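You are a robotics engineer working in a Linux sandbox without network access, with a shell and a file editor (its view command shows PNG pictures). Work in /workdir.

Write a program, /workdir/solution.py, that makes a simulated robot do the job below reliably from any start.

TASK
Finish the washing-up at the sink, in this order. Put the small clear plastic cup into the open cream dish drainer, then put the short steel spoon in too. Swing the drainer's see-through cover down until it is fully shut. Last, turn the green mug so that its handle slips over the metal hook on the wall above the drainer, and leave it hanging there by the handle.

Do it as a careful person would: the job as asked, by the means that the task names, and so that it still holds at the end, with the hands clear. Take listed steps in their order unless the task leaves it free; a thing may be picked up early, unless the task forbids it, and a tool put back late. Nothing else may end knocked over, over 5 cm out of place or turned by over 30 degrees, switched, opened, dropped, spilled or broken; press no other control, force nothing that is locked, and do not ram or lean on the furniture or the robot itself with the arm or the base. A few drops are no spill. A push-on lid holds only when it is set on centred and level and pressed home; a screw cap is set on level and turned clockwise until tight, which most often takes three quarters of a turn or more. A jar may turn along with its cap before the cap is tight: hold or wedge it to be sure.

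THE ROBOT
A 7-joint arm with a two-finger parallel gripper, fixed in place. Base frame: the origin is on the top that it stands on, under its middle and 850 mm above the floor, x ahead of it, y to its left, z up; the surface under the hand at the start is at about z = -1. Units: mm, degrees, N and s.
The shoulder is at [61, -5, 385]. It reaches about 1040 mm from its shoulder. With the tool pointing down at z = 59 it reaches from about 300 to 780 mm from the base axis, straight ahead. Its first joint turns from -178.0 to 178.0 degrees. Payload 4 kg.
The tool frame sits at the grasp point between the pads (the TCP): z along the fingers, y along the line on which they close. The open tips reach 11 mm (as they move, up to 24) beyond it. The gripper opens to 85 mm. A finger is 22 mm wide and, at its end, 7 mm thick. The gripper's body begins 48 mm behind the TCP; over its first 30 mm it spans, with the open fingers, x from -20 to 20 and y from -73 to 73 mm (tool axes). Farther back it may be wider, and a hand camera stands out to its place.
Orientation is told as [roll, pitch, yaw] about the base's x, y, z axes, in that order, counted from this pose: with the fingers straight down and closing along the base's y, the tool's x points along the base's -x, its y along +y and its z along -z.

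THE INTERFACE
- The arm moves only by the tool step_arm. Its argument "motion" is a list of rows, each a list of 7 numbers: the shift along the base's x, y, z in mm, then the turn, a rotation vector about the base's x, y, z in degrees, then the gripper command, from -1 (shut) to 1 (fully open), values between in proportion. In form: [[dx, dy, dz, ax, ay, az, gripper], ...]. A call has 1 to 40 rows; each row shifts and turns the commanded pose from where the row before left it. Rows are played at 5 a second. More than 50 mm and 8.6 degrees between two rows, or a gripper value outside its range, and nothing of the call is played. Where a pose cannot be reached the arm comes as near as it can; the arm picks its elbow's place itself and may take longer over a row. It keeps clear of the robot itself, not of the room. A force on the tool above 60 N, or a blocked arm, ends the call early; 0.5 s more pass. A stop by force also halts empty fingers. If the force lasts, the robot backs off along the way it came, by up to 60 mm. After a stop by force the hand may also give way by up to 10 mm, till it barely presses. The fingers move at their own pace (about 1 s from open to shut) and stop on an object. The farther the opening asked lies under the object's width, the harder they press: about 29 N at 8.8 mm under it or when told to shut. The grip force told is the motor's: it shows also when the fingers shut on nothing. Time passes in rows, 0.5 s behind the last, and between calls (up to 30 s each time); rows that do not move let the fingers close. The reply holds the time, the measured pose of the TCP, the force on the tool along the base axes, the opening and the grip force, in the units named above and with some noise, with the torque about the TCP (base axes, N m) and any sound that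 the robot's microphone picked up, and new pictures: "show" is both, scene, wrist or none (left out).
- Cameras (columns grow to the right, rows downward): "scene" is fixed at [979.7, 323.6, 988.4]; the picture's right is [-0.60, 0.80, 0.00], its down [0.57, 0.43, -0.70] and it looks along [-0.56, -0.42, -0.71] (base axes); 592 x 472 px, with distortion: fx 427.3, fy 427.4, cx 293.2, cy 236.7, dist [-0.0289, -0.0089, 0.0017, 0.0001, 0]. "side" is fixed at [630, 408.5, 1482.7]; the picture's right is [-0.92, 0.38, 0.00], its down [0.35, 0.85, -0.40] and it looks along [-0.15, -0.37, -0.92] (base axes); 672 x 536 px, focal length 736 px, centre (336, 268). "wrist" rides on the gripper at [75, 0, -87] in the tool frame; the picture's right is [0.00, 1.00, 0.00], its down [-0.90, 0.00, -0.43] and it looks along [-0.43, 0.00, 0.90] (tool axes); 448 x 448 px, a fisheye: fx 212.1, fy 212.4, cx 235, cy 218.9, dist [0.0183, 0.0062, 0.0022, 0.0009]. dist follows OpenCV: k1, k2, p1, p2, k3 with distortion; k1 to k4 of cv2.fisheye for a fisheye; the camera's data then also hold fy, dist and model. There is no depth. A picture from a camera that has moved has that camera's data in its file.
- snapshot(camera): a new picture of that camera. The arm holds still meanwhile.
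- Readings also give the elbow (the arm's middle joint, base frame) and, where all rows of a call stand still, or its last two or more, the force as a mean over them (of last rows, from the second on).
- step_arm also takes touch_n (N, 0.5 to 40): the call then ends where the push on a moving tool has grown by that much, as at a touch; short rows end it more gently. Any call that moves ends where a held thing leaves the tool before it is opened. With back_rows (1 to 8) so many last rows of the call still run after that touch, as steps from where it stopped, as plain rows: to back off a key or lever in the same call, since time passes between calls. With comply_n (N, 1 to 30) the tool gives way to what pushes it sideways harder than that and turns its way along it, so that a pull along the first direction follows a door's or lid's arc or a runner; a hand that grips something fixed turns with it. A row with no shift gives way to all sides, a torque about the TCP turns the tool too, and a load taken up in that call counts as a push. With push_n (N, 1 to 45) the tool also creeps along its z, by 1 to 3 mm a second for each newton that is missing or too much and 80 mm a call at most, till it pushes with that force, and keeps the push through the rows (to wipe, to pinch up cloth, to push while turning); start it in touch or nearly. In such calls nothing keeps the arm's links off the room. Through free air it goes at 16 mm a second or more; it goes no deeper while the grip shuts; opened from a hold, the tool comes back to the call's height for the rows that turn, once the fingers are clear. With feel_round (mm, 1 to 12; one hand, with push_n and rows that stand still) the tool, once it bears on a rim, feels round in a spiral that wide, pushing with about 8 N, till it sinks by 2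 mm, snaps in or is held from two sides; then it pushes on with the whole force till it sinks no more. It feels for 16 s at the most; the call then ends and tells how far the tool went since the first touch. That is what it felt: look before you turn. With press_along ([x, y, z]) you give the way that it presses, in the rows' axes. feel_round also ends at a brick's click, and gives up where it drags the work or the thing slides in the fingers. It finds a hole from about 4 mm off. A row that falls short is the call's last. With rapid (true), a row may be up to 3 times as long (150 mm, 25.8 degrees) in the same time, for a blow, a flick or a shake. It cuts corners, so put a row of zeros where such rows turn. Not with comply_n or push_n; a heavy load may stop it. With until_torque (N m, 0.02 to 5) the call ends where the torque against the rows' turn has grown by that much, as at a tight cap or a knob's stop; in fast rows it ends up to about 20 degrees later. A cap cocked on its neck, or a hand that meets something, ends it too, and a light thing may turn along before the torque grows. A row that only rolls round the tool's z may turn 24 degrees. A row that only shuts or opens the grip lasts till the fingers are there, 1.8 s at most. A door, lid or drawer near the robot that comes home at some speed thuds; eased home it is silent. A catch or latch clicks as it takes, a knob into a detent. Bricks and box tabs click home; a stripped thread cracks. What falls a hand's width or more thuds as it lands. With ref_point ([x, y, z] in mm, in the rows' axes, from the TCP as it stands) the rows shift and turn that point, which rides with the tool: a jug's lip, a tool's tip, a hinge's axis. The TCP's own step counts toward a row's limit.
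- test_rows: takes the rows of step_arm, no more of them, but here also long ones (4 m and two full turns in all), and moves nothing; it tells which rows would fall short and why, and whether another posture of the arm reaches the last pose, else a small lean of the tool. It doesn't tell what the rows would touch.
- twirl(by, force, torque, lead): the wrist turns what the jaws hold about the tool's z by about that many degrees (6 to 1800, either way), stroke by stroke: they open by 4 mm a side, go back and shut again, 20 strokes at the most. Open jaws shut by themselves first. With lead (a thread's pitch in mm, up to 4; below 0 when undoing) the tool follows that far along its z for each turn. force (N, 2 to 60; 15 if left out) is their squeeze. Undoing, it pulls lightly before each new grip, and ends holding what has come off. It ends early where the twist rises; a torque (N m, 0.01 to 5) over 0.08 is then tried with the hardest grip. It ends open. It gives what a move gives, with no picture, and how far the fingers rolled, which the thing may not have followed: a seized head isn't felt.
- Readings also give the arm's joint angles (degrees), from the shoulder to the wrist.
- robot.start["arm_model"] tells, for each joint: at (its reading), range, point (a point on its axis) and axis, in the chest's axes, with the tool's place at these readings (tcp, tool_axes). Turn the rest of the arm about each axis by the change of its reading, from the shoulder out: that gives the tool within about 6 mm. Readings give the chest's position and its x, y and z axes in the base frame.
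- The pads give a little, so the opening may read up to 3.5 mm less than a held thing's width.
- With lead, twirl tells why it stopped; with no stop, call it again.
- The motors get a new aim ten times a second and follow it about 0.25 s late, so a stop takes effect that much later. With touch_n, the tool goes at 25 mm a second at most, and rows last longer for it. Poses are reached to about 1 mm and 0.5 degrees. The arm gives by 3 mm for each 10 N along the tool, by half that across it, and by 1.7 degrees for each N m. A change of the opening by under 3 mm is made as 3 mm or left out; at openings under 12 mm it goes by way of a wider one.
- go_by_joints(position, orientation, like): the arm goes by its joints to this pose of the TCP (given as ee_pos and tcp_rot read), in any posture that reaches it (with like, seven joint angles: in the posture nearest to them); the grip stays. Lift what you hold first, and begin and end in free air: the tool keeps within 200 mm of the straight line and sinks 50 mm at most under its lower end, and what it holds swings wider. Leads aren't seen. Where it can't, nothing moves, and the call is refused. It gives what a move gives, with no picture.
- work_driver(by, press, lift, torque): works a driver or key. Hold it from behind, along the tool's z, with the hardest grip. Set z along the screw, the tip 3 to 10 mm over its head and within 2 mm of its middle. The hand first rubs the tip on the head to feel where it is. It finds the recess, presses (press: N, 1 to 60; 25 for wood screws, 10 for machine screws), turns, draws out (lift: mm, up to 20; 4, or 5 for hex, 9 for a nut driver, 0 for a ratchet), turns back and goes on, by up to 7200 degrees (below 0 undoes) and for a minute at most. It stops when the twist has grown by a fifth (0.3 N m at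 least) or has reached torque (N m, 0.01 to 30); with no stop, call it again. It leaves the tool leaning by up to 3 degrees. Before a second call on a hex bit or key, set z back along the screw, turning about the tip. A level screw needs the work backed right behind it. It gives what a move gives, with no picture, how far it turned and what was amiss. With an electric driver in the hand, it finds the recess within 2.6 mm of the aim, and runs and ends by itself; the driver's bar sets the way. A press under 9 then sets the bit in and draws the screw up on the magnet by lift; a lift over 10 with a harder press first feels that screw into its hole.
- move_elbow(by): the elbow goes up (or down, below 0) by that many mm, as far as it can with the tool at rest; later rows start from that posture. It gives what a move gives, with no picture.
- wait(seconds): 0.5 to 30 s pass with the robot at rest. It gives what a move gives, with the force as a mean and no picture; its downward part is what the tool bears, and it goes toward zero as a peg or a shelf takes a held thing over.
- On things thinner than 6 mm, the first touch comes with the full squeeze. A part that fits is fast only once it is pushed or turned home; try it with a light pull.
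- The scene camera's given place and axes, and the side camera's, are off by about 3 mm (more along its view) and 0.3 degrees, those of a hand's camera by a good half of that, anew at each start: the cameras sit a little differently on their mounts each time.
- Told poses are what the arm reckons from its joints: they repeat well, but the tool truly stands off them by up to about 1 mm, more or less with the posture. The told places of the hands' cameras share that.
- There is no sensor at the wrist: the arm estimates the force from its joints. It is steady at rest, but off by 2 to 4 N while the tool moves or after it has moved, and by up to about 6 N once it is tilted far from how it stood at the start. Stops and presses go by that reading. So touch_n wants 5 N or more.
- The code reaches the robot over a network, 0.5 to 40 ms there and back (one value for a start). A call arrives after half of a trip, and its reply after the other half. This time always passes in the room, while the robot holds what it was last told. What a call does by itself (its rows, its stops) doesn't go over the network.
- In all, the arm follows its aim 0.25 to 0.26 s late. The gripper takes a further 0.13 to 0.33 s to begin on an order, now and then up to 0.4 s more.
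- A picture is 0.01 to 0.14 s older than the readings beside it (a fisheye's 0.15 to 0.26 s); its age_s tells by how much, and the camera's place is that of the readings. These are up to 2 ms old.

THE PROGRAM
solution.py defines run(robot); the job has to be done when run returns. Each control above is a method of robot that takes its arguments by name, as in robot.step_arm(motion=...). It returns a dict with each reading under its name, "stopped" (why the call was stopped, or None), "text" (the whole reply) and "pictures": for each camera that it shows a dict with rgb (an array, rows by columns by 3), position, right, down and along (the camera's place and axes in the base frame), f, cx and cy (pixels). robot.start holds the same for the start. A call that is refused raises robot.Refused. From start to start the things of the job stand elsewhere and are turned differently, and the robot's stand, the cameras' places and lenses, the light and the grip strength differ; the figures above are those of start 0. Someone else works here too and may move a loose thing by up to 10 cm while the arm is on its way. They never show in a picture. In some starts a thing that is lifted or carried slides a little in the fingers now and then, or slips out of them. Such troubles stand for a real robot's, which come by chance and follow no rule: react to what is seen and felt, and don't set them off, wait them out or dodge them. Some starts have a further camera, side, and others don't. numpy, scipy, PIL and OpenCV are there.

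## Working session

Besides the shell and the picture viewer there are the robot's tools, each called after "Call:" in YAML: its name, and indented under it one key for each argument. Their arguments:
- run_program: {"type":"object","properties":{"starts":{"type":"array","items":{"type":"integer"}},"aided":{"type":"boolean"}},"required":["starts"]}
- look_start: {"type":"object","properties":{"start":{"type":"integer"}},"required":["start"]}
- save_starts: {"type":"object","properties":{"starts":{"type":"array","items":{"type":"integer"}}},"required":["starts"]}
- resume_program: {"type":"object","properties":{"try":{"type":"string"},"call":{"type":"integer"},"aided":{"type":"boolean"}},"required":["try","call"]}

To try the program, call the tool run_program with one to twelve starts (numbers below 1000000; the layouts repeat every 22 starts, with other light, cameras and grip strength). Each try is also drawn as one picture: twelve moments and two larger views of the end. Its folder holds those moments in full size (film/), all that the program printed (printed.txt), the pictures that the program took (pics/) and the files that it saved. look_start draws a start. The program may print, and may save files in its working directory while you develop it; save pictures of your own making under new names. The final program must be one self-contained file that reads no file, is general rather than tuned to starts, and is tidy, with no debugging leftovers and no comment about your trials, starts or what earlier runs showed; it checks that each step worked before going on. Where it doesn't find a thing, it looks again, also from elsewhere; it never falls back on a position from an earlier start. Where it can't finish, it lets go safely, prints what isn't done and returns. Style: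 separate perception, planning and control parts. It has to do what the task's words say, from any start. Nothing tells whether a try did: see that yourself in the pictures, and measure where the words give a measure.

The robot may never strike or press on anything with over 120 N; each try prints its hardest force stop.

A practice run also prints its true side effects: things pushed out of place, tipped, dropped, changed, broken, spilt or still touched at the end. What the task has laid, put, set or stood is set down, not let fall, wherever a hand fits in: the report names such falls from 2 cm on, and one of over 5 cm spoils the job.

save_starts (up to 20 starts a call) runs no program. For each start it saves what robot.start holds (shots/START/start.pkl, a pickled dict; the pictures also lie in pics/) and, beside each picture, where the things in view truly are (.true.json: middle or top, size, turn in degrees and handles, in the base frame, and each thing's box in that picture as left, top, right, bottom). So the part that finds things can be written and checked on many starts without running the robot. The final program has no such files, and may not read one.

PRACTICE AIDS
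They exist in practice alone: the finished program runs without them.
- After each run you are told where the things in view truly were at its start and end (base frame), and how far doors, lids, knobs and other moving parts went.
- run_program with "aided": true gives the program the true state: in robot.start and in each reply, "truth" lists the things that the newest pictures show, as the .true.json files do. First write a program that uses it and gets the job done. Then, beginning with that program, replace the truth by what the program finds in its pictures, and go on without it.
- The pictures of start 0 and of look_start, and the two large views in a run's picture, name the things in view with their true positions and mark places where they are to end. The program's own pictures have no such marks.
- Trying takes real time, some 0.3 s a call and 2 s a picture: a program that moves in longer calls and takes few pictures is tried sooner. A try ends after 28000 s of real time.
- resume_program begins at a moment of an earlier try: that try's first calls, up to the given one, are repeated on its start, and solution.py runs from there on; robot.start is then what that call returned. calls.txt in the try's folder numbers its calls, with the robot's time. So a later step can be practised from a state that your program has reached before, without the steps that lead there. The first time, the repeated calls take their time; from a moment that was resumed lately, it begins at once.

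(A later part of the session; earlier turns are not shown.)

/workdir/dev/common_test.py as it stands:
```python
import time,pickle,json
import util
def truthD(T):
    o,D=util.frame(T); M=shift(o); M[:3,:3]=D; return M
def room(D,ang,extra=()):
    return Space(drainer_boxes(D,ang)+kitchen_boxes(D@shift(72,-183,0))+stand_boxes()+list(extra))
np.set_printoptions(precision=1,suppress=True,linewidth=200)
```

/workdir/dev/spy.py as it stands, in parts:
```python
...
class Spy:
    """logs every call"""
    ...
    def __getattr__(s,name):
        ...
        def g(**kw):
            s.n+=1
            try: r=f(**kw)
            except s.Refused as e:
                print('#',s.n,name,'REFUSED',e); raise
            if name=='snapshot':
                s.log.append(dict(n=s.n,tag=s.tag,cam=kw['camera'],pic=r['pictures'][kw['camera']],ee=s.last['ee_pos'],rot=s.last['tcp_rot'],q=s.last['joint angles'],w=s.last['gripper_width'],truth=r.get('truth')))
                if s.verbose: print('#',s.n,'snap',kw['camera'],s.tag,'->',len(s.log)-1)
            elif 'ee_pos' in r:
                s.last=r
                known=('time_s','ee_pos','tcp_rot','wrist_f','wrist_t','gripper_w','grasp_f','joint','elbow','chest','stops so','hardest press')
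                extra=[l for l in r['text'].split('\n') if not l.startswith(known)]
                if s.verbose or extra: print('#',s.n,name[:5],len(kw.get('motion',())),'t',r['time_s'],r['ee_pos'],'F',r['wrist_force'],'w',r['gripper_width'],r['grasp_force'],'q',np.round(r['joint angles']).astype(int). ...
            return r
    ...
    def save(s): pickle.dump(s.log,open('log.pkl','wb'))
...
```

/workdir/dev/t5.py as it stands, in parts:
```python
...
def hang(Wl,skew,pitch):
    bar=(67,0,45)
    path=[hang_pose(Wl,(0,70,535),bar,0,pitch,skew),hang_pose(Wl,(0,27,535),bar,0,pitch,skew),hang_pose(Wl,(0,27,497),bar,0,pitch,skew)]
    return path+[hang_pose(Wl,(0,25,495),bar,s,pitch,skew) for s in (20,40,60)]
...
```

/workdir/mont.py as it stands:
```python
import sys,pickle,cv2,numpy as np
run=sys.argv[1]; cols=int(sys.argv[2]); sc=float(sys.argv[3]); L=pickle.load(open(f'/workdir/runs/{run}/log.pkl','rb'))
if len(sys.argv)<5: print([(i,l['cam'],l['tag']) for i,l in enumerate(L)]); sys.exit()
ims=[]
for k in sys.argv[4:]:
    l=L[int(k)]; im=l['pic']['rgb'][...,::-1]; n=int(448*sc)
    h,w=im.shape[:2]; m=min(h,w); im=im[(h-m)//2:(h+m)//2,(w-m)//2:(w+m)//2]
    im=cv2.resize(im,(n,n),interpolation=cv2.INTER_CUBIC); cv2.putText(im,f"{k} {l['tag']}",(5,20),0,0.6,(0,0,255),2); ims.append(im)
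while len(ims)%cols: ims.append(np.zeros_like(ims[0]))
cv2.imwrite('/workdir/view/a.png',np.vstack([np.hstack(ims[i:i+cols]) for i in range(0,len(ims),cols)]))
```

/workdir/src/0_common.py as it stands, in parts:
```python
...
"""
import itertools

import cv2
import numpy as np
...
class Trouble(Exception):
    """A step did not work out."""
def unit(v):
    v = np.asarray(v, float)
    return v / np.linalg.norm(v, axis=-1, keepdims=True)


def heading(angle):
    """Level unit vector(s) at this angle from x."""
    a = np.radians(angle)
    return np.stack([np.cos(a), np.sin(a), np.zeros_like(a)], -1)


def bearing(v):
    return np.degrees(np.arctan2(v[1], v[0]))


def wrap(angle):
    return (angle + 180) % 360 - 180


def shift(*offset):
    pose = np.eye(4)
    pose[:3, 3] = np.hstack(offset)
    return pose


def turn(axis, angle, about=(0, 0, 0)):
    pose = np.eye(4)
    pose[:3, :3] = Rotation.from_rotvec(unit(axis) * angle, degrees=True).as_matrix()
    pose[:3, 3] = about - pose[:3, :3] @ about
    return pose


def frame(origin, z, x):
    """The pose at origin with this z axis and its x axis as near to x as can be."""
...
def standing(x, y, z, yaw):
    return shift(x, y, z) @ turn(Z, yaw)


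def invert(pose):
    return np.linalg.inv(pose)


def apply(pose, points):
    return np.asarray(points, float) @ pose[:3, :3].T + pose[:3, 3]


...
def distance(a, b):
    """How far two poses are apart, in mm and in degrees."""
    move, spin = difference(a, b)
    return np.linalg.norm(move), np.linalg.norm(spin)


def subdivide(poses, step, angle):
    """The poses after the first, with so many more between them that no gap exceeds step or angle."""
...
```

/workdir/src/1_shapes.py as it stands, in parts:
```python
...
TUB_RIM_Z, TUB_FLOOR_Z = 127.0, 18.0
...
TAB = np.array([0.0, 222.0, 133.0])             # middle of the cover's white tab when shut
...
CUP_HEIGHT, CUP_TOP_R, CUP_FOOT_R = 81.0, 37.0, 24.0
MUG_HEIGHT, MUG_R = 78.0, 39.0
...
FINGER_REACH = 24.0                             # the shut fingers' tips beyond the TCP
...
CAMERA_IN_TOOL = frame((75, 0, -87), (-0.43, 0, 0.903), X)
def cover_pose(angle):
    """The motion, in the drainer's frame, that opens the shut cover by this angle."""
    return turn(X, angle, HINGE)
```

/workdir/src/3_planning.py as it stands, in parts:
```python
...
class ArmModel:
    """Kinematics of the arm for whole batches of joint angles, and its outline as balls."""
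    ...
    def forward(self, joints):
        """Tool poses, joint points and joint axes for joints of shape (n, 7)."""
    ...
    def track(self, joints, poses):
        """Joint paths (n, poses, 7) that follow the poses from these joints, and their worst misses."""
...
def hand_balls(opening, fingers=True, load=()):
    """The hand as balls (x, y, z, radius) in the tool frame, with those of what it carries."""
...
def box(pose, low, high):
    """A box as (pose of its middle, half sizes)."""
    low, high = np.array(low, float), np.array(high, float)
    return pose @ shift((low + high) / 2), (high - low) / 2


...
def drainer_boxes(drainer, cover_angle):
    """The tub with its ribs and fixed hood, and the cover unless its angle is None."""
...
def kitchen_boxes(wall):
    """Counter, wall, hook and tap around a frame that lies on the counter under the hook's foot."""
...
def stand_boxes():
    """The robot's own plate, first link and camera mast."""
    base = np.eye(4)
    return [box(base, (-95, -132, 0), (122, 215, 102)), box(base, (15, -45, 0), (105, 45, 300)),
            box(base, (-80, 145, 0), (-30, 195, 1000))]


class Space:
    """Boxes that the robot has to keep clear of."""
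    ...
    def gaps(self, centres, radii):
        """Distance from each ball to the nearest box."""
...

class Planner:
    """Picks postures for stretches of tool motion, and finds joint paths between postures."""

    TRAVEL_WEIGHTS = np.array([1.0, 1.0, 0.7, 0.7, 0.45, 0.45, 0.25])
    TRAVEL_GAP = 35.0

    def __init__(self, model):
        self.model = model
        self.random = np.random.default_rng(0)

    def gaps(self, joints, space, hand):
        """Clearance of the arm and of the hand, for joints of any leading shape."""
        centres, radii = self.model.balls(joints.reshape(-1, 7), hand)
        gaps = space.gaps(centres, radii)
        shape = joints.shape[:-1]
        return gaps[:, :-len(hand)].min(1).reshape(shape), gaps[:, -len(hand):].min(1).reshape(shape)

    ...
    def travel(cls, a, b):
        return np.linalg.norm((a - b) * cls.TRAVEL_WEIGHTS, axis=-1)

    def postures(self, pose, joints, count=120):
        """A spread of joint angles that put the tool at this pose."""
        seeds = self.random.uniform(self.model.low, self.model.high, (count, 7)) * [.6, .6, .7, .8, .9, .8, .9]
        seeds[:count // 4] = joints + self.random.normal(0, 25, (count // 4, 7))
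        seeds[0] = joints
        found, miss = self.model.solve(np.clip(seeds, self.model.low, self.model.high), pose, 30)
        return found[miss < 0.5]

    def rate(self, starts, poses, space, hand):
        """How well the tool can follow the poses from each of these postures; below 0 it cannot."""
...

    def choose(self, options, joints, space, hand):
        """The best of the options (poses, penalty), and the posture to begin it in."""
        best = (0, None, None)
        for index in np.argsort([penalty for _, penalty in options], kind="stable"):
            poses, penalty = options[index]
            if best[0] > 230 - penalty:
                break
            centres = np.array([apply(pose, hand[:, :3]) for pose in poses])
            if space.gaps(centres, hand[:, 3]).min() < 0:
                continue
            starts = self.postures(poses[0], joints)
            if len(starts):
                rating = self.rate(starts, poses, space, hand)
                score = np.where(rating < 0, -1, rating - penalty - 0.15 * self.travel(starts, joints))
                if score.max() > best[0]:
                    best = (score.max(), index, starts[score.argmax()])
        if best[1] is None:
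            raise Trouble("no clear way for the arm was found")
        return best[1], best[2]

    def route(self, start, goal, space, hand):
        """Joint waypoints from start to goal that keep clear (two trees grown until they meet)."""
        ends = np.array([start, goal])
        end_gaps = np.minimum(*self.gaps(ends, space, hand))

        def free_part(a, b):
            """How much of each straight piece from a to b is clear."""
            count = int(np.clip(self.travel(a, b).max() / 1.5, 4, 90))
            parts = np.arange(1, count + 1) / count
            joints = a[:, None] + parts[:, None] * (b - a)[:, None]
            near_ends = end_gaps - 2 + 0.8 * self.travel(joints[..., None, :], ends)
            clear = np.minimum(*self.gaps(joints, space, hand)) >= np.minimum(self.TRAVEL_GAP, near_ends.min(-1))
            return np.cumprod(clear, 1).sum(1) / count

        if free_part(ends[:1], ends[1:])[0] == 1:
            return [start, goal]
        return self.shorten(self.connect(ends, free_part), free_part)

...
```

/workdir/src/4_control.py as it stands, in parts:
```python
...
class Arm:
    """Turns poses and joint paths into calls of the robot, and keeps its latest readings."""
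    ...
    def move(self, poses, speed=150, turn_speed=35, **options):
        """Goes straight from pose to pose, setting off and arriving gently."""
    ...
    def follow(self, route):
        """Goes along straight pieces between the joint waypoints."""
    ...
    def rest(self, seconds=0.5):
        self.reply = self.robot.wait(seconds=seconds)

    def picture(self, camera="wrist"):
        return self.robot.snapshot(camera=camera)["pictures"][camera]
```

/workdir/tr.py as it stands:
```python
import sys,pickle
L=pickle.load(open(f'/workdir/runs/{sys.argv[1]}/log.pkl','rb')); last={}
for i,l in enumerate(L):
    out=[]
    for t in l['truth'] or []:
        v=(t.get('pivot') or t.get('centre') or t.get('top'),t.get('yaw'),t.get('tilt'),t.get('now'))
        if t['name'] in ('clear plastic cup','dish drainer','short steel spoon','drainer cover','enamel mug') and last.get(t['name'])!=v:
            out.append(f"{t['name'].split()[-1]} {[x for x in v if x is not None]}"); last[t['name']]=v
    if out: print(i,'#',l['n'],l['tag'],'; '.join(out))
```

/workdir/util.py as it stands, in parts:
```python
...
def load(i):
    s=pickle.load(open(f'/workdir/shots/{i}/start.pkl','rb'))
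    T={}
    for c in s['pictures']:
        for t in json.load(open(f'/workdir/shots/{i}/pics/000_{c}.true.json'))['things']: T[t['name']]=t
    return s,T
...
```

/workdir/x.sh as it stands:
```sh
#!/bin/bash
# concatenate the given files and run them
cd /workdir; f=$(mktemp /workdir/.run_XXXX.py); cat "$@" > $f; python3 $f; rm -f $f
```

```bash
cd /workdir; python3 - <<'EOF'
s=open('src/3_planning.py').read()
a=s.index('    def choose(self'); b=s.index('    def route(self')
s=s[:a]+'''    def rank(self, plans, joints, space, hand, wanted=8):
        """Some of the best plans that the arm can follow, best first, each with its score and first posture."""
        hopes = []
        for plan in plans:
            poses = np.array(plan.poses)
            poses = np.concatenate([poses, (poses[1:] + poses[:-1]) / 2])
            centres = hand[:, :3] @ poses[:, :3, :3].transpose(0, 2, 1) + poses[:, None, :3, 3]
            gap = space.gaps(centres, hand[:, 3]).min()
            if gap > 0:
                hopes.append((2 * min(gap, 20) - plan.penalty + self.random.uniform(0, 1), plan))
        found = []
        for _, plan in sorted(hopes, key=lambda hope: -hope[0]):
            starts = self.postures(plan.poses[0], joints)
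            rating = self.rate(starts, plan.poses, space, hand) if len(starts) else np.array([-1])
            if rating.max() > 0:
                score = np.where(rating > 0, rating - plan.penalty - 0.15 * self.travel(starts, joints), -np.inf)
                found.append(replace(plan, score=score.max(), joints=starts[score.argmax()]))
            if len(found) == wanted:
                break
        return sorted(found, key=lambda plan: -plan.score)

    def choose(self, plans, joints, space, hand, wanted=8):
        found = self.rank(plans, joints, space, hand, wanted)
        if not found:
            raise Trouble("no clear way for the arm was found")
        return found[0]

'''+s[b:]
s=s.replace('''class Planner:
''','''@dataclass
class Plan:
    """A stretch of tool poses, with the grip (the tool in the thing's frame) and the thing's goal."""

    poses: list
    penalty: float = 0.0
    grip: np.ndarray = None
    goal: object = None
    score: float = 0.0
    joints: np.ndarray = None


class Planner:
''').replace('count=120','count=80')
open('src/3_planning.py','w').write(s)
s=open('src/0_common.py').read()
s=s.replace('import itertools\n','import itertools\nfrom dataclasses import dataclass, replace\n')
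open('src/0_common.py','w').write(s)
EOF
cat > src/3b_plans.py <<'EOF'
HOVER = 75.0
MUG_BALLS = [(0, 0, 22, 45), (0, 0, 56, 45), (60, 0, 28, 15), (60, 0, 57, 15)]


def raised(pose, height):
    return shift(0, 0, height) @ pose


def backed(pose, length):
    return pose @ shift(0, 0, -length)


def carried_balls(grip, balls):
    """Balls of a held thing, from its own frame into the tool's."""
    balls = np.array(balls, float)
    balls[:, :3] = apply(invert(grip), balls[:, :3])
    return balls.tolist()


def rim_grip(radius, height, azimuth, side, lean=0.0, tilt=0.0):
    """The tool pose, in a vessel's frame, that pinches its wall with one finger inside."""
    spot = np.array([radius, 0.0, height])
    return turn(Z, azimuth) @ turn(X, tilt, spot - 8 * Z) @ turn(Y, lean, spot) @ frame(spot, -Z, side * Y)


def view_pose(eye, target, up, pitch=20.0):
    """The tool pose that puts the camera at eye, with the target well above the fingers in its picture."""
    return frame(eye, np.subtract(target, eye), up) @ turn(Y, -pitch) @ invert(CAMERA_IN_TOOL)


def views_from_above(target, height):
    """Plans for looking down on a spot, from straight above or else from nearer the robot or higher up."""
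    inwards = -unit(target * [1, 1, 0])
    return [Plan([view_pose(target + (height + rise) * Z + offset * inwards, target, heading(yaw))], 0.4 * (offset + rise))
            for offset, rise in ((0, 0), (60, 0), (0, 80), (120, 80)) for yaw in range(0, 360, 45)]


def views_from(eye, target):
    """Plans for looking at a target from this eye, with the hand rolled any way."""
    level = frame(eye, np.subtract(target, eye), Z)
    return [Plan([view_pose(eye, target, (level @ turn(Z, roll))[:3, 0])]) for roll in range(0, 360, 45)]


def way_into_drainer(drainer, pick, grip, spot):
    """Poses of the tool that carry a thing from its place over the drainer's front to just above a spot."""
    height = TUB_RIM_Z + 26
    start = invert(drainer) @ pick
    yaws = bearing(start[:3, 0]) + np.array([0.2, 0.85]) * wrap(bearing(spot[:3, 0]) - bearing(start[:3, 0]))
    stops = [raised(start, height - start[2, 3]),
             standing(start[0, 3], max(start[1, 3], 250), height, yaws[0]),
             standing(spot[0, 3] + 20, max(spot[1, 3], 200), height, yaws[1]),
             raised(spot, height - spot[2, 3]), raised(spot, 14)]
    return [drainer @ stop @ grip for stop in stops]


def cup_plans(drainer, cup):
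    """Plans for taking the cup by its wall and standing it in the drainer."""
    plans = []
    own_yaw = bearing((invert(drainer) @ cup)[:3, 0])
    for yaw, side, tilt, final in itertools.product(range(0, 360, 30), (1, -1), (0, -15, 15), (60, 90, 120)):
        grip = rim_grip(CUP_TOP_R - 1, CUP_HEIGHT - 5, yaw - own_yaw, side, 8, tilt)
        spot = standing(-108, 36, TUB_FLOOR_Z, own_yaw + final - yaw)
        if abs(wrap(yaw - final)) <= 150:
            poses = [backed(cup @ grip, HOVER), cup @ grip] + way_into_drainer(drainer, cup, grip, spot)
            plans.append(Plan(poses, abs(tilt) * 2 + abs(wrap(yaw - final)) * 0.1, grip, spot))
    return plans


def spoon_plans(drainer, spoon):
    """Plans for taking the spoon by its neck and laying it beside the cup."""
    plans = []
    spots = [(-88, 122, 25), (-88, 122, 0), (-75, 118, 35), (-52, 105, 80)]
    for side, tilt, (rank, (x, y, yaw)), flip in itertools.product((1, -1), (0, -20, 20), enumerate(spots), (0, 180)):
        grip = turn(Y, tilt, (3, 0, 0)) @ frame((3, 0, FINGER_REACH), -Z, side * X)
        spot = standing(x, y, TUB_FLOOR_Z, yaw + flip)
        poses = [backed(spoon @ grip, HOVER + 25), raised(spoon @ grip, 14)]
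        plans.append(Plan(poses + way_into_drainer(drainer, spoon, grip, spot), abs(tilt) * 2 + rank * 5, grip, spot))
    return plans


def cover_arc(drainer, grip, angle):
    """Poses of the tool that lead the tab from this angle to just above its seat."""
    return [drainer @ cover_pose(a) @ grip for a in np.linspace(angle, 4, int(angle / 6) + 2)]


def cover_plans(drainer, angle):
    plans = []
    for skew, side in itertools.product((0, 15, 30, 45, -15), (1, -1)):
        grip = turn(Z, skew, TAB) @ frame(TAB + 21 * Y, -Y, side * X)
        arc = cover_arc(drainer, grip, angle)
        plans.append(Plan([backed(arc[0], 60)] + arc + [backed(arc[-1], 60)], abs(skew) * 0.3, grip))
    return plans


def mug_plans(mug):
    """Plans for pinching the mug's rim anywhere but at the handle, and lifting it a little."""
    plans = []
    for azimuth, side, tilt in itertools.product(range(60, 301, 15), (1, -1), (0, -10, 10, -20, 20, -30, 30)):
        grip = rim_grip(MUG_R - 2, MUG_HEIGHT - 6, azimuth, side, 0, tilt)
        penalty = 0.6 * abs(tilt) + 0.2 * max(azimuth - 195, 75 - azimuth, 0)
        plans.append(Plan([backed(mug @ grip, HOVER), mug @ grip, raised(mug @ grip, 60)], penalty, grip))
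    return plans


def mug_on_hook(hook, out, height, along, swing, skew, pitch):
    """The mug lying mouth towards the robot, with a point of its handle's outer bar at (out, height).

    At swing 0 the handle points at the wall, at swing 90 it points up.
    """
    attitude = turn(Z, -skew) @ turn(Y, pitch) @ turn(X, -swing) @ frame((0, 0, 0), -X, -Y)
    return hook @ shift(0, out, height) @ attitude @ shift(-67, 0, -along)


def hanging_plans(hook, grip):
    """Plans that bring the handle before the hook, over it and down on it, turn the mug down and draw back."""
    stages = [(85, 545, 45, 0), (27, 535, 45, 0), (27, 497, 45, 0)]
    stages += [(25, 495, 45 + swing / 10, swing) for swing in (15, 30, 45, 60)]
    plans = []
    for skew, pitch, penalty in ((20, 28, 0), (22, 35, 5), (25, 42, 12)):
        poses = [mug_on_hook(hook, *stage, skew, pitch) @ grip for stage in stages]
        plans.append(Plan(poses + [backed(poses[-1], 70)], penalty, grip, (skew, pitch)))
    return plans
EOF
cat > dev/flow1.py <<'EOF'
class Job:
    def __init__(s,robot):
        s.robot=robot; s.arm=Arm(robot); s.planner=Planner(s.arm.model); s.T={}
        s.note(robot.start['truth']); s.D0=s.drainer; s.wall=s.D0@shift(72,-175,0); s.angle=112; s.things={}
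    def note(s,truth):
        for t in truth or []: s.T[t['name']]=t
    @property
    def drainer(s):
        c=s.T['drainer cover']; return standing(c['pivot'][0],c['pivot'][1],0,bearing(c['axis']))
    def pose(s,name):
        t=s.T[{'cup':'clear plastic cup','spoon':'short steel spoon','mug':'enamel mug'}[name]]; c=np.array(t['centre'],float)
        print('   truth',name,apply(invert(s.drainer),c),t['yaw'],t['tilt'])
        if t['tilt']>25: raise Lost(name+' lying')
        if name=='cup': return standing(c[0],c[1],c[2]-41,0)
        if name=='spoon': return standing(c[0],c[1],c[2]-4,t['yaw']+90)
        return standing(*(c-15.5*heading(t['yaw'])-39*Z),t['yaw'])
    def look(s,tag,*cams):
        s.arm.rest(); s.robot.tag=tag
        for cam in ('wrist',)+cams:
            try: s.note(s.robot.snapshot(camera=cam)['truth'])
            except s.robot.Refused: pass
    def space(s,without=(),cover=True):
        b=drainer_boxes(s.drainer,s.angle if cover else None)+kitchen_boxes(s.wall)+stand_boxes()
        for k,p in s.things.items():
            if k not in without and k!='spoon': b.append(box(p,(-35,-35,0),(70 if k=='mug' else 35,35,82)))
        return Space(b)
    def must(s,stop):
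        if stop: raise Trouble(stop)
    def goto(s,q,load=(),without=()):
        s.must(s.arm.follow(s.planner.route(s.arm.joints,q,s.space(without),hand_balls(s.arm.opening,load=load))))
    def view(s,plans,tag,*cams):
        s.goto(s.planner.choose(plans,s.arm.joints,s.space(),hand_balls(s.arm.opening),5).joints); s.look(tag,*cams)
    def approach(s,name,plans,opening,choose=None):
        for _ in range(4):
            p=s.pose(name); s.things[name]=p
            plan=(choose or s.planner.choose)(plans(p),s.arm.joints,s.space([name]),hand_balls(opening))
            print('plan',name,round(plan.score),plan.penalty,plan.joints)
            s.goto(plan.joints); s.look(name+'hover'); p2=s.pose(name); s.things[name]=p2
            d=distance(p,p2)
            if d[0]<12 and d[1]<10: return p2,plan
            print('MOVED',name,d)
        raise Trouble('moves')
    def stow(s,name,plans,opening):
        A=s.arm; A.grip(opening)
        p,plan=s.approach(name,lambda p:plans(s.drainer,p),opening); pick=p@plan.grip
        A.move([backed(pick,45)],80)
        if name=='cup': s.must(A.move([pick],25,touch_n=6))
        else:
            s.must(A.move([raised(pick,10)],25,touch_n=6)); A.move([raised(pick,-8)],15,touch_n=5); A.move([raised(A.pose,2.5)],15)
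        A.grip(0)
        if A.opening<3: s.look(name+'missed','scene'); raise Trouble('missed')
        way=way_into_drainer(s.drainer,p,plan.grip,plan.goal)
        s.must(A.move(way[:1],100)); s.look(name+'lifted'); s.must(A.move(way[1:])); s.look(name+'over')
        print('down',A.move([raised(way[-1],-24)],15,touch_n=5),(A.pose[:3,3]-way[-1][:3,3]))
        A.grip(A.opening+(22 if name=='cup' else 9)); A.move([backed(A.aim,HOVER if name=='cup' else 130)],100); s.look(name+'left','scene','side')
        s.things[name]=s.pose(name)
    def cup(s):
        s.view(views_from_above(apply(s.drainer,(200,280,3)),270),'survey','scene','side'); s.things['mug']=s.pose('mug')
        s.stow('cup',cup_plans,36)
    def spoon(s): s.stow('spoon',spoon_plans,32)
    def cover(s):
        A=s.arm; A.grip(35); D=s.drainer
        s.view(views_from(apply(D,(-30,270,420)),apply(D,(0,40,280))),'drainer','scene','side'); D=s.drainer
        plan=s.planner.choose(cover_plans(D,s.angle),A.joints,s.space(cover=False),hand_balls(30,False),10); print('plan cover',plan.score,plan.penalty,plan.joints)
        s.goto(plan.joints); s.look('tabhover'); s.must(A.move(plan.poses[1:2],25,touch_n=6)); A.grip(0)
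        s.must(A.move(plan.poses[2:-1],100,25)); A.grip(16); A.move([shift(5*D[:3,1])@A.aim],20); A.move([raised(A.aim,-22)],15,touch_n=5); A.move([backed(A.aim,60)],60)
        s.angle=0; s.look('tableft','scene','side'); A.grip(34)
        s.view(views_from(apply(D,(0,330,270)),apply(D,(0,222,133))),'shut')
    def mug(s):
        A=s.arm; W=s.wall
        s.view(views_from(apply(W,(-130,130,560)),apply(W,(0,20,520))),'hook1','scene','side')
        s.view(views_from(apply(W,(-10,170,540)),apply(W,(0,20,520))),'hook2')
        s.view(views_from_above(s.things['mug'][:3,3]+[0,0,0],290),'mugview','scene','side')
        def choose(plans,joints,space,hand):
            best=None
            for plan in s.planner.rank(plans,joints,space,hand,10):
                h=s.planner.rank(hanging_plans(W,plan.grip),plan.joints,space,hand_balls(24),2)
                if h and (best is None or plan.score+h[0].score>best[0]): best=(plan.score+h[0].score,replace(plan,goal=h[0]))
            if not best: raise Lost('no mug plan')
            return best[1]
        p,plan=s.approach('mug',mug_plans,34,choose); pick=p@plan.grip; hang=plan.goal; print('hang',hang.score,hang.goal,hang.joints,'grip',plan.grip[:3,3],plan.grip[:3,2])
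        A.move([backed(pick,45)],80); s.must(A.move([pick],25,touch_n=6)); A.grip(0)
        if A.opening<3: s.look('mugmissed','scene'); raise Trouble('missed')
        s.look('muggrip'); s.must(A.move([raised(pick,60)],80)); s.look('muglifted')
        s.goto(hang.joints,carried_balls(plan.grip,MUG_BALLS),['mug']); s.look('prehang','scene','side'); w=hang.poses
        t=s.T['enamel mug']; print('in hand err',apply(invert(A.pose),t['centre'])-apply(invert(plan.grip),(15.5,0,39)))
        s.must(A.move([w[1]],50)); s.look('above'); s.must(A.move([w[2]],20,touch_n=6))
        z0=A.pose[2,3]; print('seat',A.move([raised(w[2],-12)],10,touch_n=5),A.pose[2,3]-z0); s.must(A.move([w[2]],20))
        p0=A.pose; print('pull',A.move([shift(24*W[:3,1])@w[2]],12,touch_n=5),(invert(W)@A.pose)[:3,3]-(invert(W)@p0)[:3,3]); s.must(A.move([w[2]],25)); s.look('in')
        print('swing',A.move(w[3:-1],40,15,touch_n=10)); s.look('swung'); A.grip(28); A.move([backed(A.aim,70)],40); A.rest(1); s.look('hung','scene','side')
class Lost(Exception): pass
def run(robot):
    robot=Spy(robot,False); J=Job(robot)
    try:
        for step in (J.cup,J.spoon,J.cover,J.mug):
            for k in range(3):
                try: step(); break
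                except Trouble as e:
                    print('TROUBLE',step.__name__,e,J.arm.pose[:3,3],J.arm.opening); J.look('trouble','scene','side'); J.arm.rest(2); J.look('trouble2','scene','side')
                    J.arm.grip(36); J.arm.move([backed(J.arm.aim,50)],60)
    except Lost as e: print('LOST',e)
    finally: robot.save()
EOF
python3 - <<'EOF'
s=open('/workdir/dev/spy.py').read()
s=s.replace("'stops so','hardest press')","'stops so','hardest press','mean force')").replace("if s.verbose or extra:","if s.verbose or extra or r['stopped']:").replace("extra or '')","extra or '',r['stopped'] or '')")
open('/workdir/dev/spy.py','w').write(s)
EOF
cat src/0_common.py src/1_shapes.py src/3_planning.py src/3b_plans.py src/4_control.py dev/spy.py dev/flow1.py > solution.py
```

```text
(no output)
```

Call:
run_program:
  starts: [0,1]
  aided: true

```text
start 0: the program ran to its end; ended at 53 s after 37 calls; force stops 0; side effects: none; picture: runs/012_start0/film.png
truly, at the start (base frame, mm): clear plastic cup middle [729.0, 51.0, 44.0], turned -93.0 degrees; dish drainer top [388.0, -88.0, 18.0], turned -90.0 degrees; short steel spoon middle [570.0, 143.0, 7.0], turned 0.0 degrees; drainer cover middle [478.0, -163.0, 421.0], turned to 112.0 degrees (shut 0.0, open 112.0); enamel mug middle [743.0, -105.0, 42.0], turned 95.0 degrees; drainer wall hook top [550.0, -318.0, 486.0], turned -180.0 degrees
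truly, at the end (base frame, mm): clear plastic cup middle [398.0, -145.0, 49.0], turned -169.0 degrees; dish drainer top [388.0, -88.0, 18.0], turned -90.0 degrees; short steel spoon middle [570.0, 143.0, 7.0], turned 0.0 degrees; drainer cover middle [478.0, -163.0, 421.0], turned to 112.0 degrees (shut 0.0, open 112.0); enamel mug middle [743.0, -105.0, 42.0], turned 95.0 degrees; drainer wall hook top [550.0, -318.0, 486.0], turned -180.0 degrees; covered dish drainer middle [478.0, -138.0, 140.0], turned -90.0 degrees; grey sink rag middle [944.0, 226.0, -20.0], its own corners [[824.0, 247.0, -80.0], [826.0, 160.0, 2.0], [1063.0, 164.0, 2.0], [1058.0, 247.0, -83.0]], 57% lying open
truly, parts that move: drainer cover turns from 0 (shut) to 112 (open) degrees: 112 at the start, 112 to 112 on the way, 112 at the end; kitchen tap lever turns from 0 (shut) to 80 (open) degrees: 0 at the start, 0 to 0 on the way, 0 at the end
   truth mug [265.  63.  42.] 95.0 0
   truth cup [251. 219.  44.] -93.0 0
plan cup 162 33.0 [  37.3   77.4   74.8   50.6  126.2  -84.  -109.3]
   truth cup [251. 219.  44.] -93.0 0
# 20 step_ 27 t 40.4 [353.8, -100.8, 188.1] F [0.0, -0.7, 2.5] w 0.0 22.2 q [46, 57, 85, 126, 131, -57, -84]  ['heard: thud', 'stopped in row 23: the held thing left the tool; the commanded pose is now the measured one'] stopped in row 23: the held thing left the tool; the commanded pose is now the measured one
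TROUBLE cup stopped in row 23: the held thing left the tool; the commanded pose is now the measured one [ 353.8 -100.8  188.1] 0.0
   truth mug [265.  63.  42.] 95.0 0
   truth cup [-80.  23.  49.] -169.0 81
LOST cup lying

start 1: the program ran to its end; ended at 215 s after 138 calls; force stops 0; side effects: none; picture: runs/012_start1/film.png
truly, at the start (base frame, mm): clear plastic cup middle [524.0, 459.0, 44.0], turned 65.0 degrees; dish drainer top [337.0, 141.0, 18.0], turned -45.0 degrees; short steel spoon middle [302.0, 434.0, 7.0], turned 45.0 degrees; drainer cover middle [453.0, 152.0, 421.0], turned to 112.0 degrees (shut 0.0, open 112.0); enamel mug middle [598.0, 364.0, 42.0], turned -45.0 degrees; drainer wall hook top [614.0, 93.0, 486.0], turned -135.0 degrees
truly, at the end (base frame, mm): clear plastic cup middle [349.0, 93.0, 58.0], turned 69.0 degrees; dish drainer top [337.0, 135.0, 18.0], turned -44.0 degrees; short steel spoon middle [310.0, 176.0, 21.0], turned -28.0 degrees; drainer cover middle [364.0, 234.0, 221.0], turned to -0.0 degrees (shut 0.0, open 112.0); enamel mug middle [599.0, 100.0, 443.0], turned -1.0 degrees; drainer wall hook top [614.0, 93.0, 486.0], turned -135.0 degrees
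truly, parts that move: drainer cover turns from 0 (shut) to 112 (open) degrees: 112 at the start, -0 to 112 on the way, -0 at the end; kitchen tap lever turns from 0 (shut) to 80 (open) degrees: 0 at the start, 0 to 0 on the way, 0 at the end
7. ] 45.0 4
plan spoon 176 0 [ 80.5  48.5  31.6  96.4 -33.7  45.  102. ]
   truth spoon [ 92.6 311.8   7. ] 45.0 4
# 39 step_ 6 t 64.7 [300.2, 436.4, 26.6] F [0.6, 0.0, 2.0] w 31.9 0.0 q [74, 58, 21, 96, -35, 32, 103]  ["stopped in row 5: the force on the tool changed by as much as was asked; the commanded pose now lies on the row's line, as far along as the tool got"] stopped in row 5: the force on the tool changed by as much as was asked; the commanded pose now lies on the row's line, as far along as the tool got
# 48 step_ 8 t 78.9 [309.8, 181.8, 58.2] F [1.1, -1.0, 0.4] w 14.8 36.0 q [28, 46, -10, 134, -79, -8, 114]  ['the upper arm leant on something, up to 67 N', 'stopped in row 7: the arm was blocked (upper arm on something outside); the commanded pose is now the measured one'] stopped in row 7: the arm was blocked (upper arm on something outside); the commanded pose is now the measured one
down stopped in row 7: the arm was blocked (upper arm on something outside); the commanded pose is now the measured one [0.3 6.9 2.2]
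   truth spoon [-78.6 128.3  21. ] -28.0 4
plan cover 170.81046932146285 4.5 [  2.1  12.5   1.3  60.2 -28.1 109.8  33.4]
# 72 step_ 8 t 122.8 [267.6, 318.1, 129.7] F [3.3, 0.0, 4.4] w 16.1 1.0 q [91, 81, -10, 89, 60, 100, -88]  ['heard: thud', "stopped in row 8: the force on the tool changed by as much as was asked; the commanded pose now lies on the row's line, as far along as the tool got"] stopped in row 8: the force on the tool changed by as much as was asked; the commanded pose now lies on the row's line, as far along as the tool got
   truth mug [256.4  50.4  42. ] -45.0 0
plan mug 227 0.0 [ 47.6  69.3  42.9  43.  -40.7  77.9 -79.3]
   truth mug [256.4  50.4  42. ] -45.0 0
hang 215.4251218079689 (20, 28) [ 90.2  43.  132.9 112.2 -89.2  78.1 -31.8] grip [ 9.6 35.7 72. ] [ 0.  0. -1.]
in hand err [ 2.2 -3.3  0.3]
seat None -12.100000000000023
# 125 step_ 11 t 200.1 [573.8, 150.0, 540.8] F [2.6, -1.9, -0.7] w 4.0 32.0 q [82, 39, 121, 117, -95, 74, -20]  ["stopped in row 7: the force on the tool changed by as much as was asked; the commanded pose now lies on the row's line, as far along as the tool got"] stopped in row 7: the force on the tool changed by as much as was asked; the commanded pose now lies on the row's line, as far along as the tool got
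pull stopped in row 7: the force on the tool changed by as much as was asked; the commanded pose now lies on the row's line, as far along as the tool got [-1.2 10.1 -0.4]
swing None
```

```bash
cd /workdir; cat runs/012_start1/printed.txt | cut -c1-260 | head -30; python3 tr.py 012_start1; python3 tr.py 012_start0; python3 mont.py 012_start0 4 0.9
```

```text
   truth mug [252.4  53.   42. ] -45.0 0
   truth cup [267.3 172.5  44. ] 65.0 0
plan cup 153 30.0 [60.6 72.2 24.2 31.8 -9.5 88.4 26.5]
   truth cup [254.6 256.   44. ] 67.0 0
MOVED cup (np.float64(84.40379138403677), np.float64(0.0))
   truth cup [254.6 256.   44. ] 67.0 0
plan cup 161 30.0 [66.4 73.9 22.7 27.2 -9.7 92.4 19.3]
   truth cup [254.6 256.   44. ] 67.0 0
# 25 step_ 8 t 47.4 [320.6, 108.8, 95.6] F [0.0, 0.6, 1.3] w 7.2 35.9 q [56, 42, 24, 133, 0, 14, 39]  ["stopped in row 6: the force on the tool changed by as much as was asked; the commanded pose now lies on the row's line, as far along as the tool got"] stopp
down stopped in row 6: the force on the tool changed by as much as was asked; the commanded pose now lies on the row's line, as far along as the tool got [ -0.3   0.4 -12.1]
   truth cup [-111.    43.1   58. ] 68.0 0
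   truth spoon [ 92.6 311.8   7. ] 45.0 4
plan spoon 176 0 [ 80.5  48.5  31.6  96.4 -33.7  45.  102. ]
   truth spoon [ 92.6 311.8   7. ] 45.0 4
# 39 step_ 6 t 64.7 [300.2, 436.4, 26.6] F [0.6, 0.0, 2.0] w 31.9 0.0 q [74, 58, 21, 96, -35, 32, 103]  ["stopped in row 5: the force on the tool changed by as much as was asked; the commanded pose now lies on the row's line, as far along as the tool got"] sto
# 48 step_ 8 t 78.9 [309.8, 181.8, 58.2] F [1.1, -1.0, 0.4] w 14.8 36.0 q [28, 46, -10, 134, -79, -8, 114]  ['the upper arm leant on something, up to 67 N', 'stopped in row 7: the arm was blocked (upper arm on something outside); the commanded pose is now the 
down stopped in row 7: the arm was blocked (upper arm on something outside); the commanded pose is now the measured one [0.3 6.9 2.2]
   truth spoon [-78.6 128.3  21. ] -28.0 4
plan cover 170.81046932146285 4.5 [  2.1  12.5   1.3  60.2 -28.1 109.8  33.4]
# 72 step_ 8 t 122.8 [267.6, 318.1, 129.7] F [3.3, 0.0, 4.4] w 16.1 1.0 q [91, 81, -10, 89, 60, 100, -88]  ['heard: thud', "stopped in row 8: the force on the tool changed by as much as was asked; the commanded pose now lies on the row's line, as far along as 
   truth mug [256.4  50.4  42. ] -45.0 0
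plan mug 227 0.0 [ 47.6  69.3  42.9  43.  -40.7  77.9 -79.3]
   truth mug [256.4  50.4  42. ] -45.0 0
hang 215.4251218079689 (20, 28) [ 90.2  43.  132.9 112.2 -89.2  78.1 -31.8] grip [ 9.6 35.7 72. ] [ 0.  0. -1.]
in hand err [ 2.2 -3.3  0.3]
seat None -12.100000000000023
# 125 step_ 11 t 200.1 [573.8, 150.0, 540.8] F [2.6, -1.9, -0.7] w 4.0 32.0 q [82, 39, 121, 117, -95, 74, -20]  ["stopped in row 7: the force on the tool changed by as much as was asked; the commanded pose now lies on the row's line, as far along as the tool g
pull stopped in row 7: the force on the tool changed by as much as was asked; the commanded pose now lies on the row's line, as far along as the tool got [-1.2 10.1 -0.4]
swing None
0 # 5 survey cup [[524.0, 459.0, 44.0], 65.0, 0]; drainer [[337.0, 141.0, 18.0], -45.0]; spoon [[302.0, 434.0, 7.0], 45.0, 4]; cover [[457.0, 148.0, 279.0], 112.0]; mug [[598.0, 364.0, 42.0], -45.0, 0]
3 # 12 cuphover cup [[456.0, 509.0, 44.0], 67.0, 0]
5 # 21 cuplifted cup [[451.0, 512.0, 192.0], 69.0, 4]
6 # 24 cupover cup [[350.0, 99.0, 71.0], 69.0, 4]
7 # 29 cupleft cup [[348.0, 100.0, 58.0], 68.0, 0]
11 # 44 spoonlifted spoon [[302.0, 434.0, 155.0], 45.0, 4]
12 # 47 spoonover spoon [[308.0, 172.0, 34.0], -20.0, 4]
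13 # 52 spoonleft cup [[349.0, 93.0, 58.0], 69.0, 0]; drainer [[337.0, 135.0, 18.0], -44.0]; spoon [[310.0, 176.0, 21.0], -28.0, 4]; cover [[457.0, 144.0, 279.0], 111.9]
20 # 75 tableft cover [[457.0, 144.0, 279.0], -0.0]
32 # 108 muggrip mug [[601.0, 364.0, 43.0], -41.0, 1]
33 # 111 muglifted mug [[602.0, 364.0, 102.0], -40.0, 1]
34 # 116 prehang mug [[557.0, 182.0, 544.0], -63.0, 63]
37 # 121 above mug [[597.0, 141.0, 534.0], -63.0, 63]
38 # 128 in mug [[598.0, 142.0, 498.0], -62.0, 63]
39 # 131 swung mug [[595.0, 115.0, 454.0], -17.0, 63]
40 # 136 hung mug [[599.0, 100.0, 443.0], -1.0, 58]
0 # 4 survey cup [[729.0, 51.0, 44.0], -93.0, 0]; drainer [[388.0, -88.0, 18.0], -90.0]; spoon [[570.0, 143.0, 7.0], 0.0, 4]; cover [[478.0, -168.0, 279.0], 112.0]; mug [[743.0, -105.0, 42.0], 95.0, 0]
4 # 19 cuplifted cup [[725.0, 54.0, 193.0], -92.0, 3]
5 # 22 trouble cup [[398.0, -145.0, 49.0], -169.0, 81]
[(0, 'wrist', 'survey'), (1, 'scene', 'survey'), (2, 'side', 'survey'), (3, 'wrist', 'cuphover'), (4, 'wrist', 'cuplifted'), (5, 'wrist', 'trouble'), (6, 'scene', 'trouble'), (7, 'side', 'trouble'), (8, 'wrist', 'trouble2'), (9, 'scene', 'trouble2'), (10, 'side', 'trouble2'), (11, 'wrist', 'survey'), (12, 'scene', 'survey'), (13, 'side', 'survey')]
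```

View /workdir/runs/012_start1/film.png

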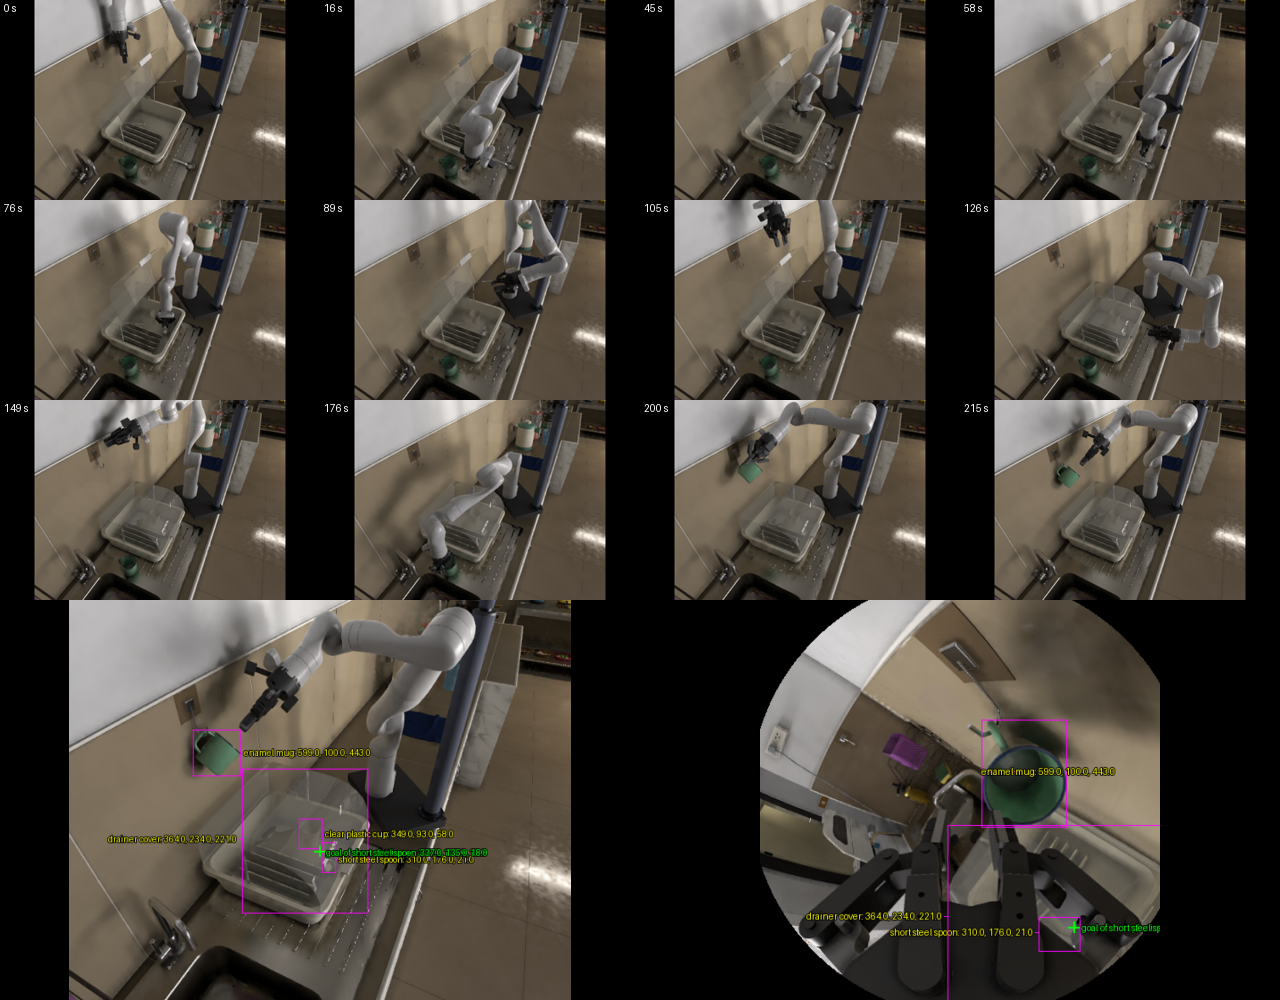

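```bash
cd /workdir; cat > dev/t8.py <<'EOF'
s,T=util.load(1); D=truthD(T); Di=invert(D); Wl=D@shift(72,-175,0)
model=ArmModel(s); P=Planner(model)
L=pickle.load(open('runs/012_start1/log.pkl','rb'))
sp=Space(drainer_boxes(D,112)+kitchen_boxes(Wl)+stand_boxes())
h=hand_balls(15)
for q in [L[i]['q'] for i in (10,11,12)]+[[28,46,-10,134,-79,-8,114]]:
    q=np.array([q],float); c,r=model.balls(q,h); g=sp.gaps(c,r)[0]
    print(q[0],'tool',apply(Di,model.forward(q)[0][0][:3,3]))
    print('  joints',apply(Di,model.forward(q)[1][0])[[1,3,5,6]].round().tolist())
    for k in np.argsort(g)[:4]: print('   ',k,g[k].round(1),apply(Di,c[0,k]),r[k])
S=standing(302,434,3,135)
for plan in spoon_plans(D,S):
    if plan.penalty==0:
        q0=np.array([[80.5,48.5,31.6,96.4,-33.7,45.,102.]])
        if distance(model.forward(q0)[0][0],plan.poses[0])[1]<5:
            path,miss=model.track(q0,subdivide(plan.poses[:1]+plan.poses,25,6)); print(path[0][::4],path[0][-1],miss, P.rate(q0,plan.poses,sp,hand_balls(32)))
EOF
./x.sh src/0_common.py src/1_shapes.py src/3_planning.py src/3b_plans.py dev/common_test.py dev/t8.py; python3 mont.py 012_start1 3 1.1 12 13 14 15 16 20; ls runs/012_start1/film
```

```text
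[ 78.3  47.7  27.9  96.3 -30.1  43.6  99. ] tool [ 93.  314.9 126.7]
  joints [[-382.0, 172.0, 385.0], [-120.0, 343.0, 666.0], [93.0, 315.0, 436.0], [93.0, 315.0, 269.0]]
    1 74.0 [-290.7  231.5  483.2] 50.0
    31 78.3 [113.4 314.8 166.6] 20.0
    26 78.3 [ 72.4 314.9 166.5] 20.0
    2 79.4 [-251.4  257.3  525.3] 48.0
[ 79.7  42.8  30.2  94.7 -26.6  49.8  96.3] tool [ 92.7 314.9 176.9]
  joints [[-382.0, 172.0, 385.0], [-145.0, 335.0, 691.0], [93.0, 315.0, 486.0], [93.0, 315.0, 319.0]]
    1 72.9 [-299.2  228.8  492.1] 50.0
    2 73.5 [-263.6  253.3  538.1] 48.0
    3 79.3 [-228.   277.9  584.1] 50.0
    0 80.4 [-334.8  204.3  446.1] 58.0
[ 39.5  45.5   6.4 133.9 -81.1   4.8 116. ] tool [-85.1 123.6  56. ]
  joints [[-386.0, 171.0, 385.0], [-87.0, 142.0, 679.0], [-86.0, 123.0, 365.0], [-85.0, 123.0, 198.0]]
    32 11.3 [-80.7 114.1  40.3] 11.0
    27 11.4 [-89.5 133.2  40.4] 11.0
    25 13.6 [-103.6  163.   126.1] 22.0
    20 28.1 [-10.9 157.9 154.1] 21.0
[ 28.  46. -10. 134. -79.  -8. 114.] tool [-78.  121.5  57.6]
  joints [[-387.0, 171.0, 385.0], [-98.0, 83.0, 678.0], [-88.0, 127.0, 367.0], [-82.0, 124.0, 199.0]]
    7 4.2 [-93.  104.8 522.4] 41.0
    6 7.7 [-94.6  98.1 569.1] 46.0
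    27 12.7 [-81.9 130.7  41.7] 11.0
    32 13.3 [-73.1 111.7  42.3] 11.0
[[ 80.5  48.5  31.6  96.4 -33.7  45.  102. ]
 [ 77.1  57.4  25.8  96.6 -39.3  35.4 106.3]
 [ 80.7  48.   32.   96.3 -33.5  45.6 101.8]
 [ 83.6  44.4  37.   94.8 -32.3  51.9  92.3]
 [ 86.   39.4  42.3 108.9 -36.4  46.1  82.4]
 [ 86.4  33.1  48.3 125.4 -40.9  38.6  76. ]
 [ 76.4  30.8  51.4 131.7 -43.1  35.9  80.3]
 [ 59.6  40.1  34.  134.5 -64.5  23.5 100.2]] [ 49.3  46.7  19.5 134.2 -86.9  14.1 121.2] [0.1] [186.3]
[[ 80.5  48.5  31.6  96.4 -33.7  45.  102. ]
 [ 77.1  57.4  25.8  96.6 -39.3  35.4 106.3]
 [ 80.7  48.   32.   96.3 -33.5  45.6 101.8]
 [ 80.7  43.   31.8  94.9 -27.9  50.2 108.9]
 [ 76.6  39.1  25.7 100.9 -22.6  45.2 129.8]
 [ 70.4  33.   19.2 112.  -17.   37.7 152. ]
 [ 62.2  27.8  12.4 122.1 -11.2  31.1 173.9]
 [ 36.3  24.8 -11.8 129.6  11.1  26.5 175. ]
 [ 10.2  31.9 -32.  132.   40.2  25.7 174.6]
 [ 34.   45.5  -0.1 134.5  58.9   0.1 156.9]] [ 34.   45.5  -0.1 134.5  58.9   0.1 156.9] [30.] [-28.5]
00_0s.png
01_16s.png
02_45s.png
03_58s.png
04_76s.png
05_89s.png
06_105s.png
07_126s.png
08_149s.png
09_176s.png
10_200s.png
11_215s.png
```

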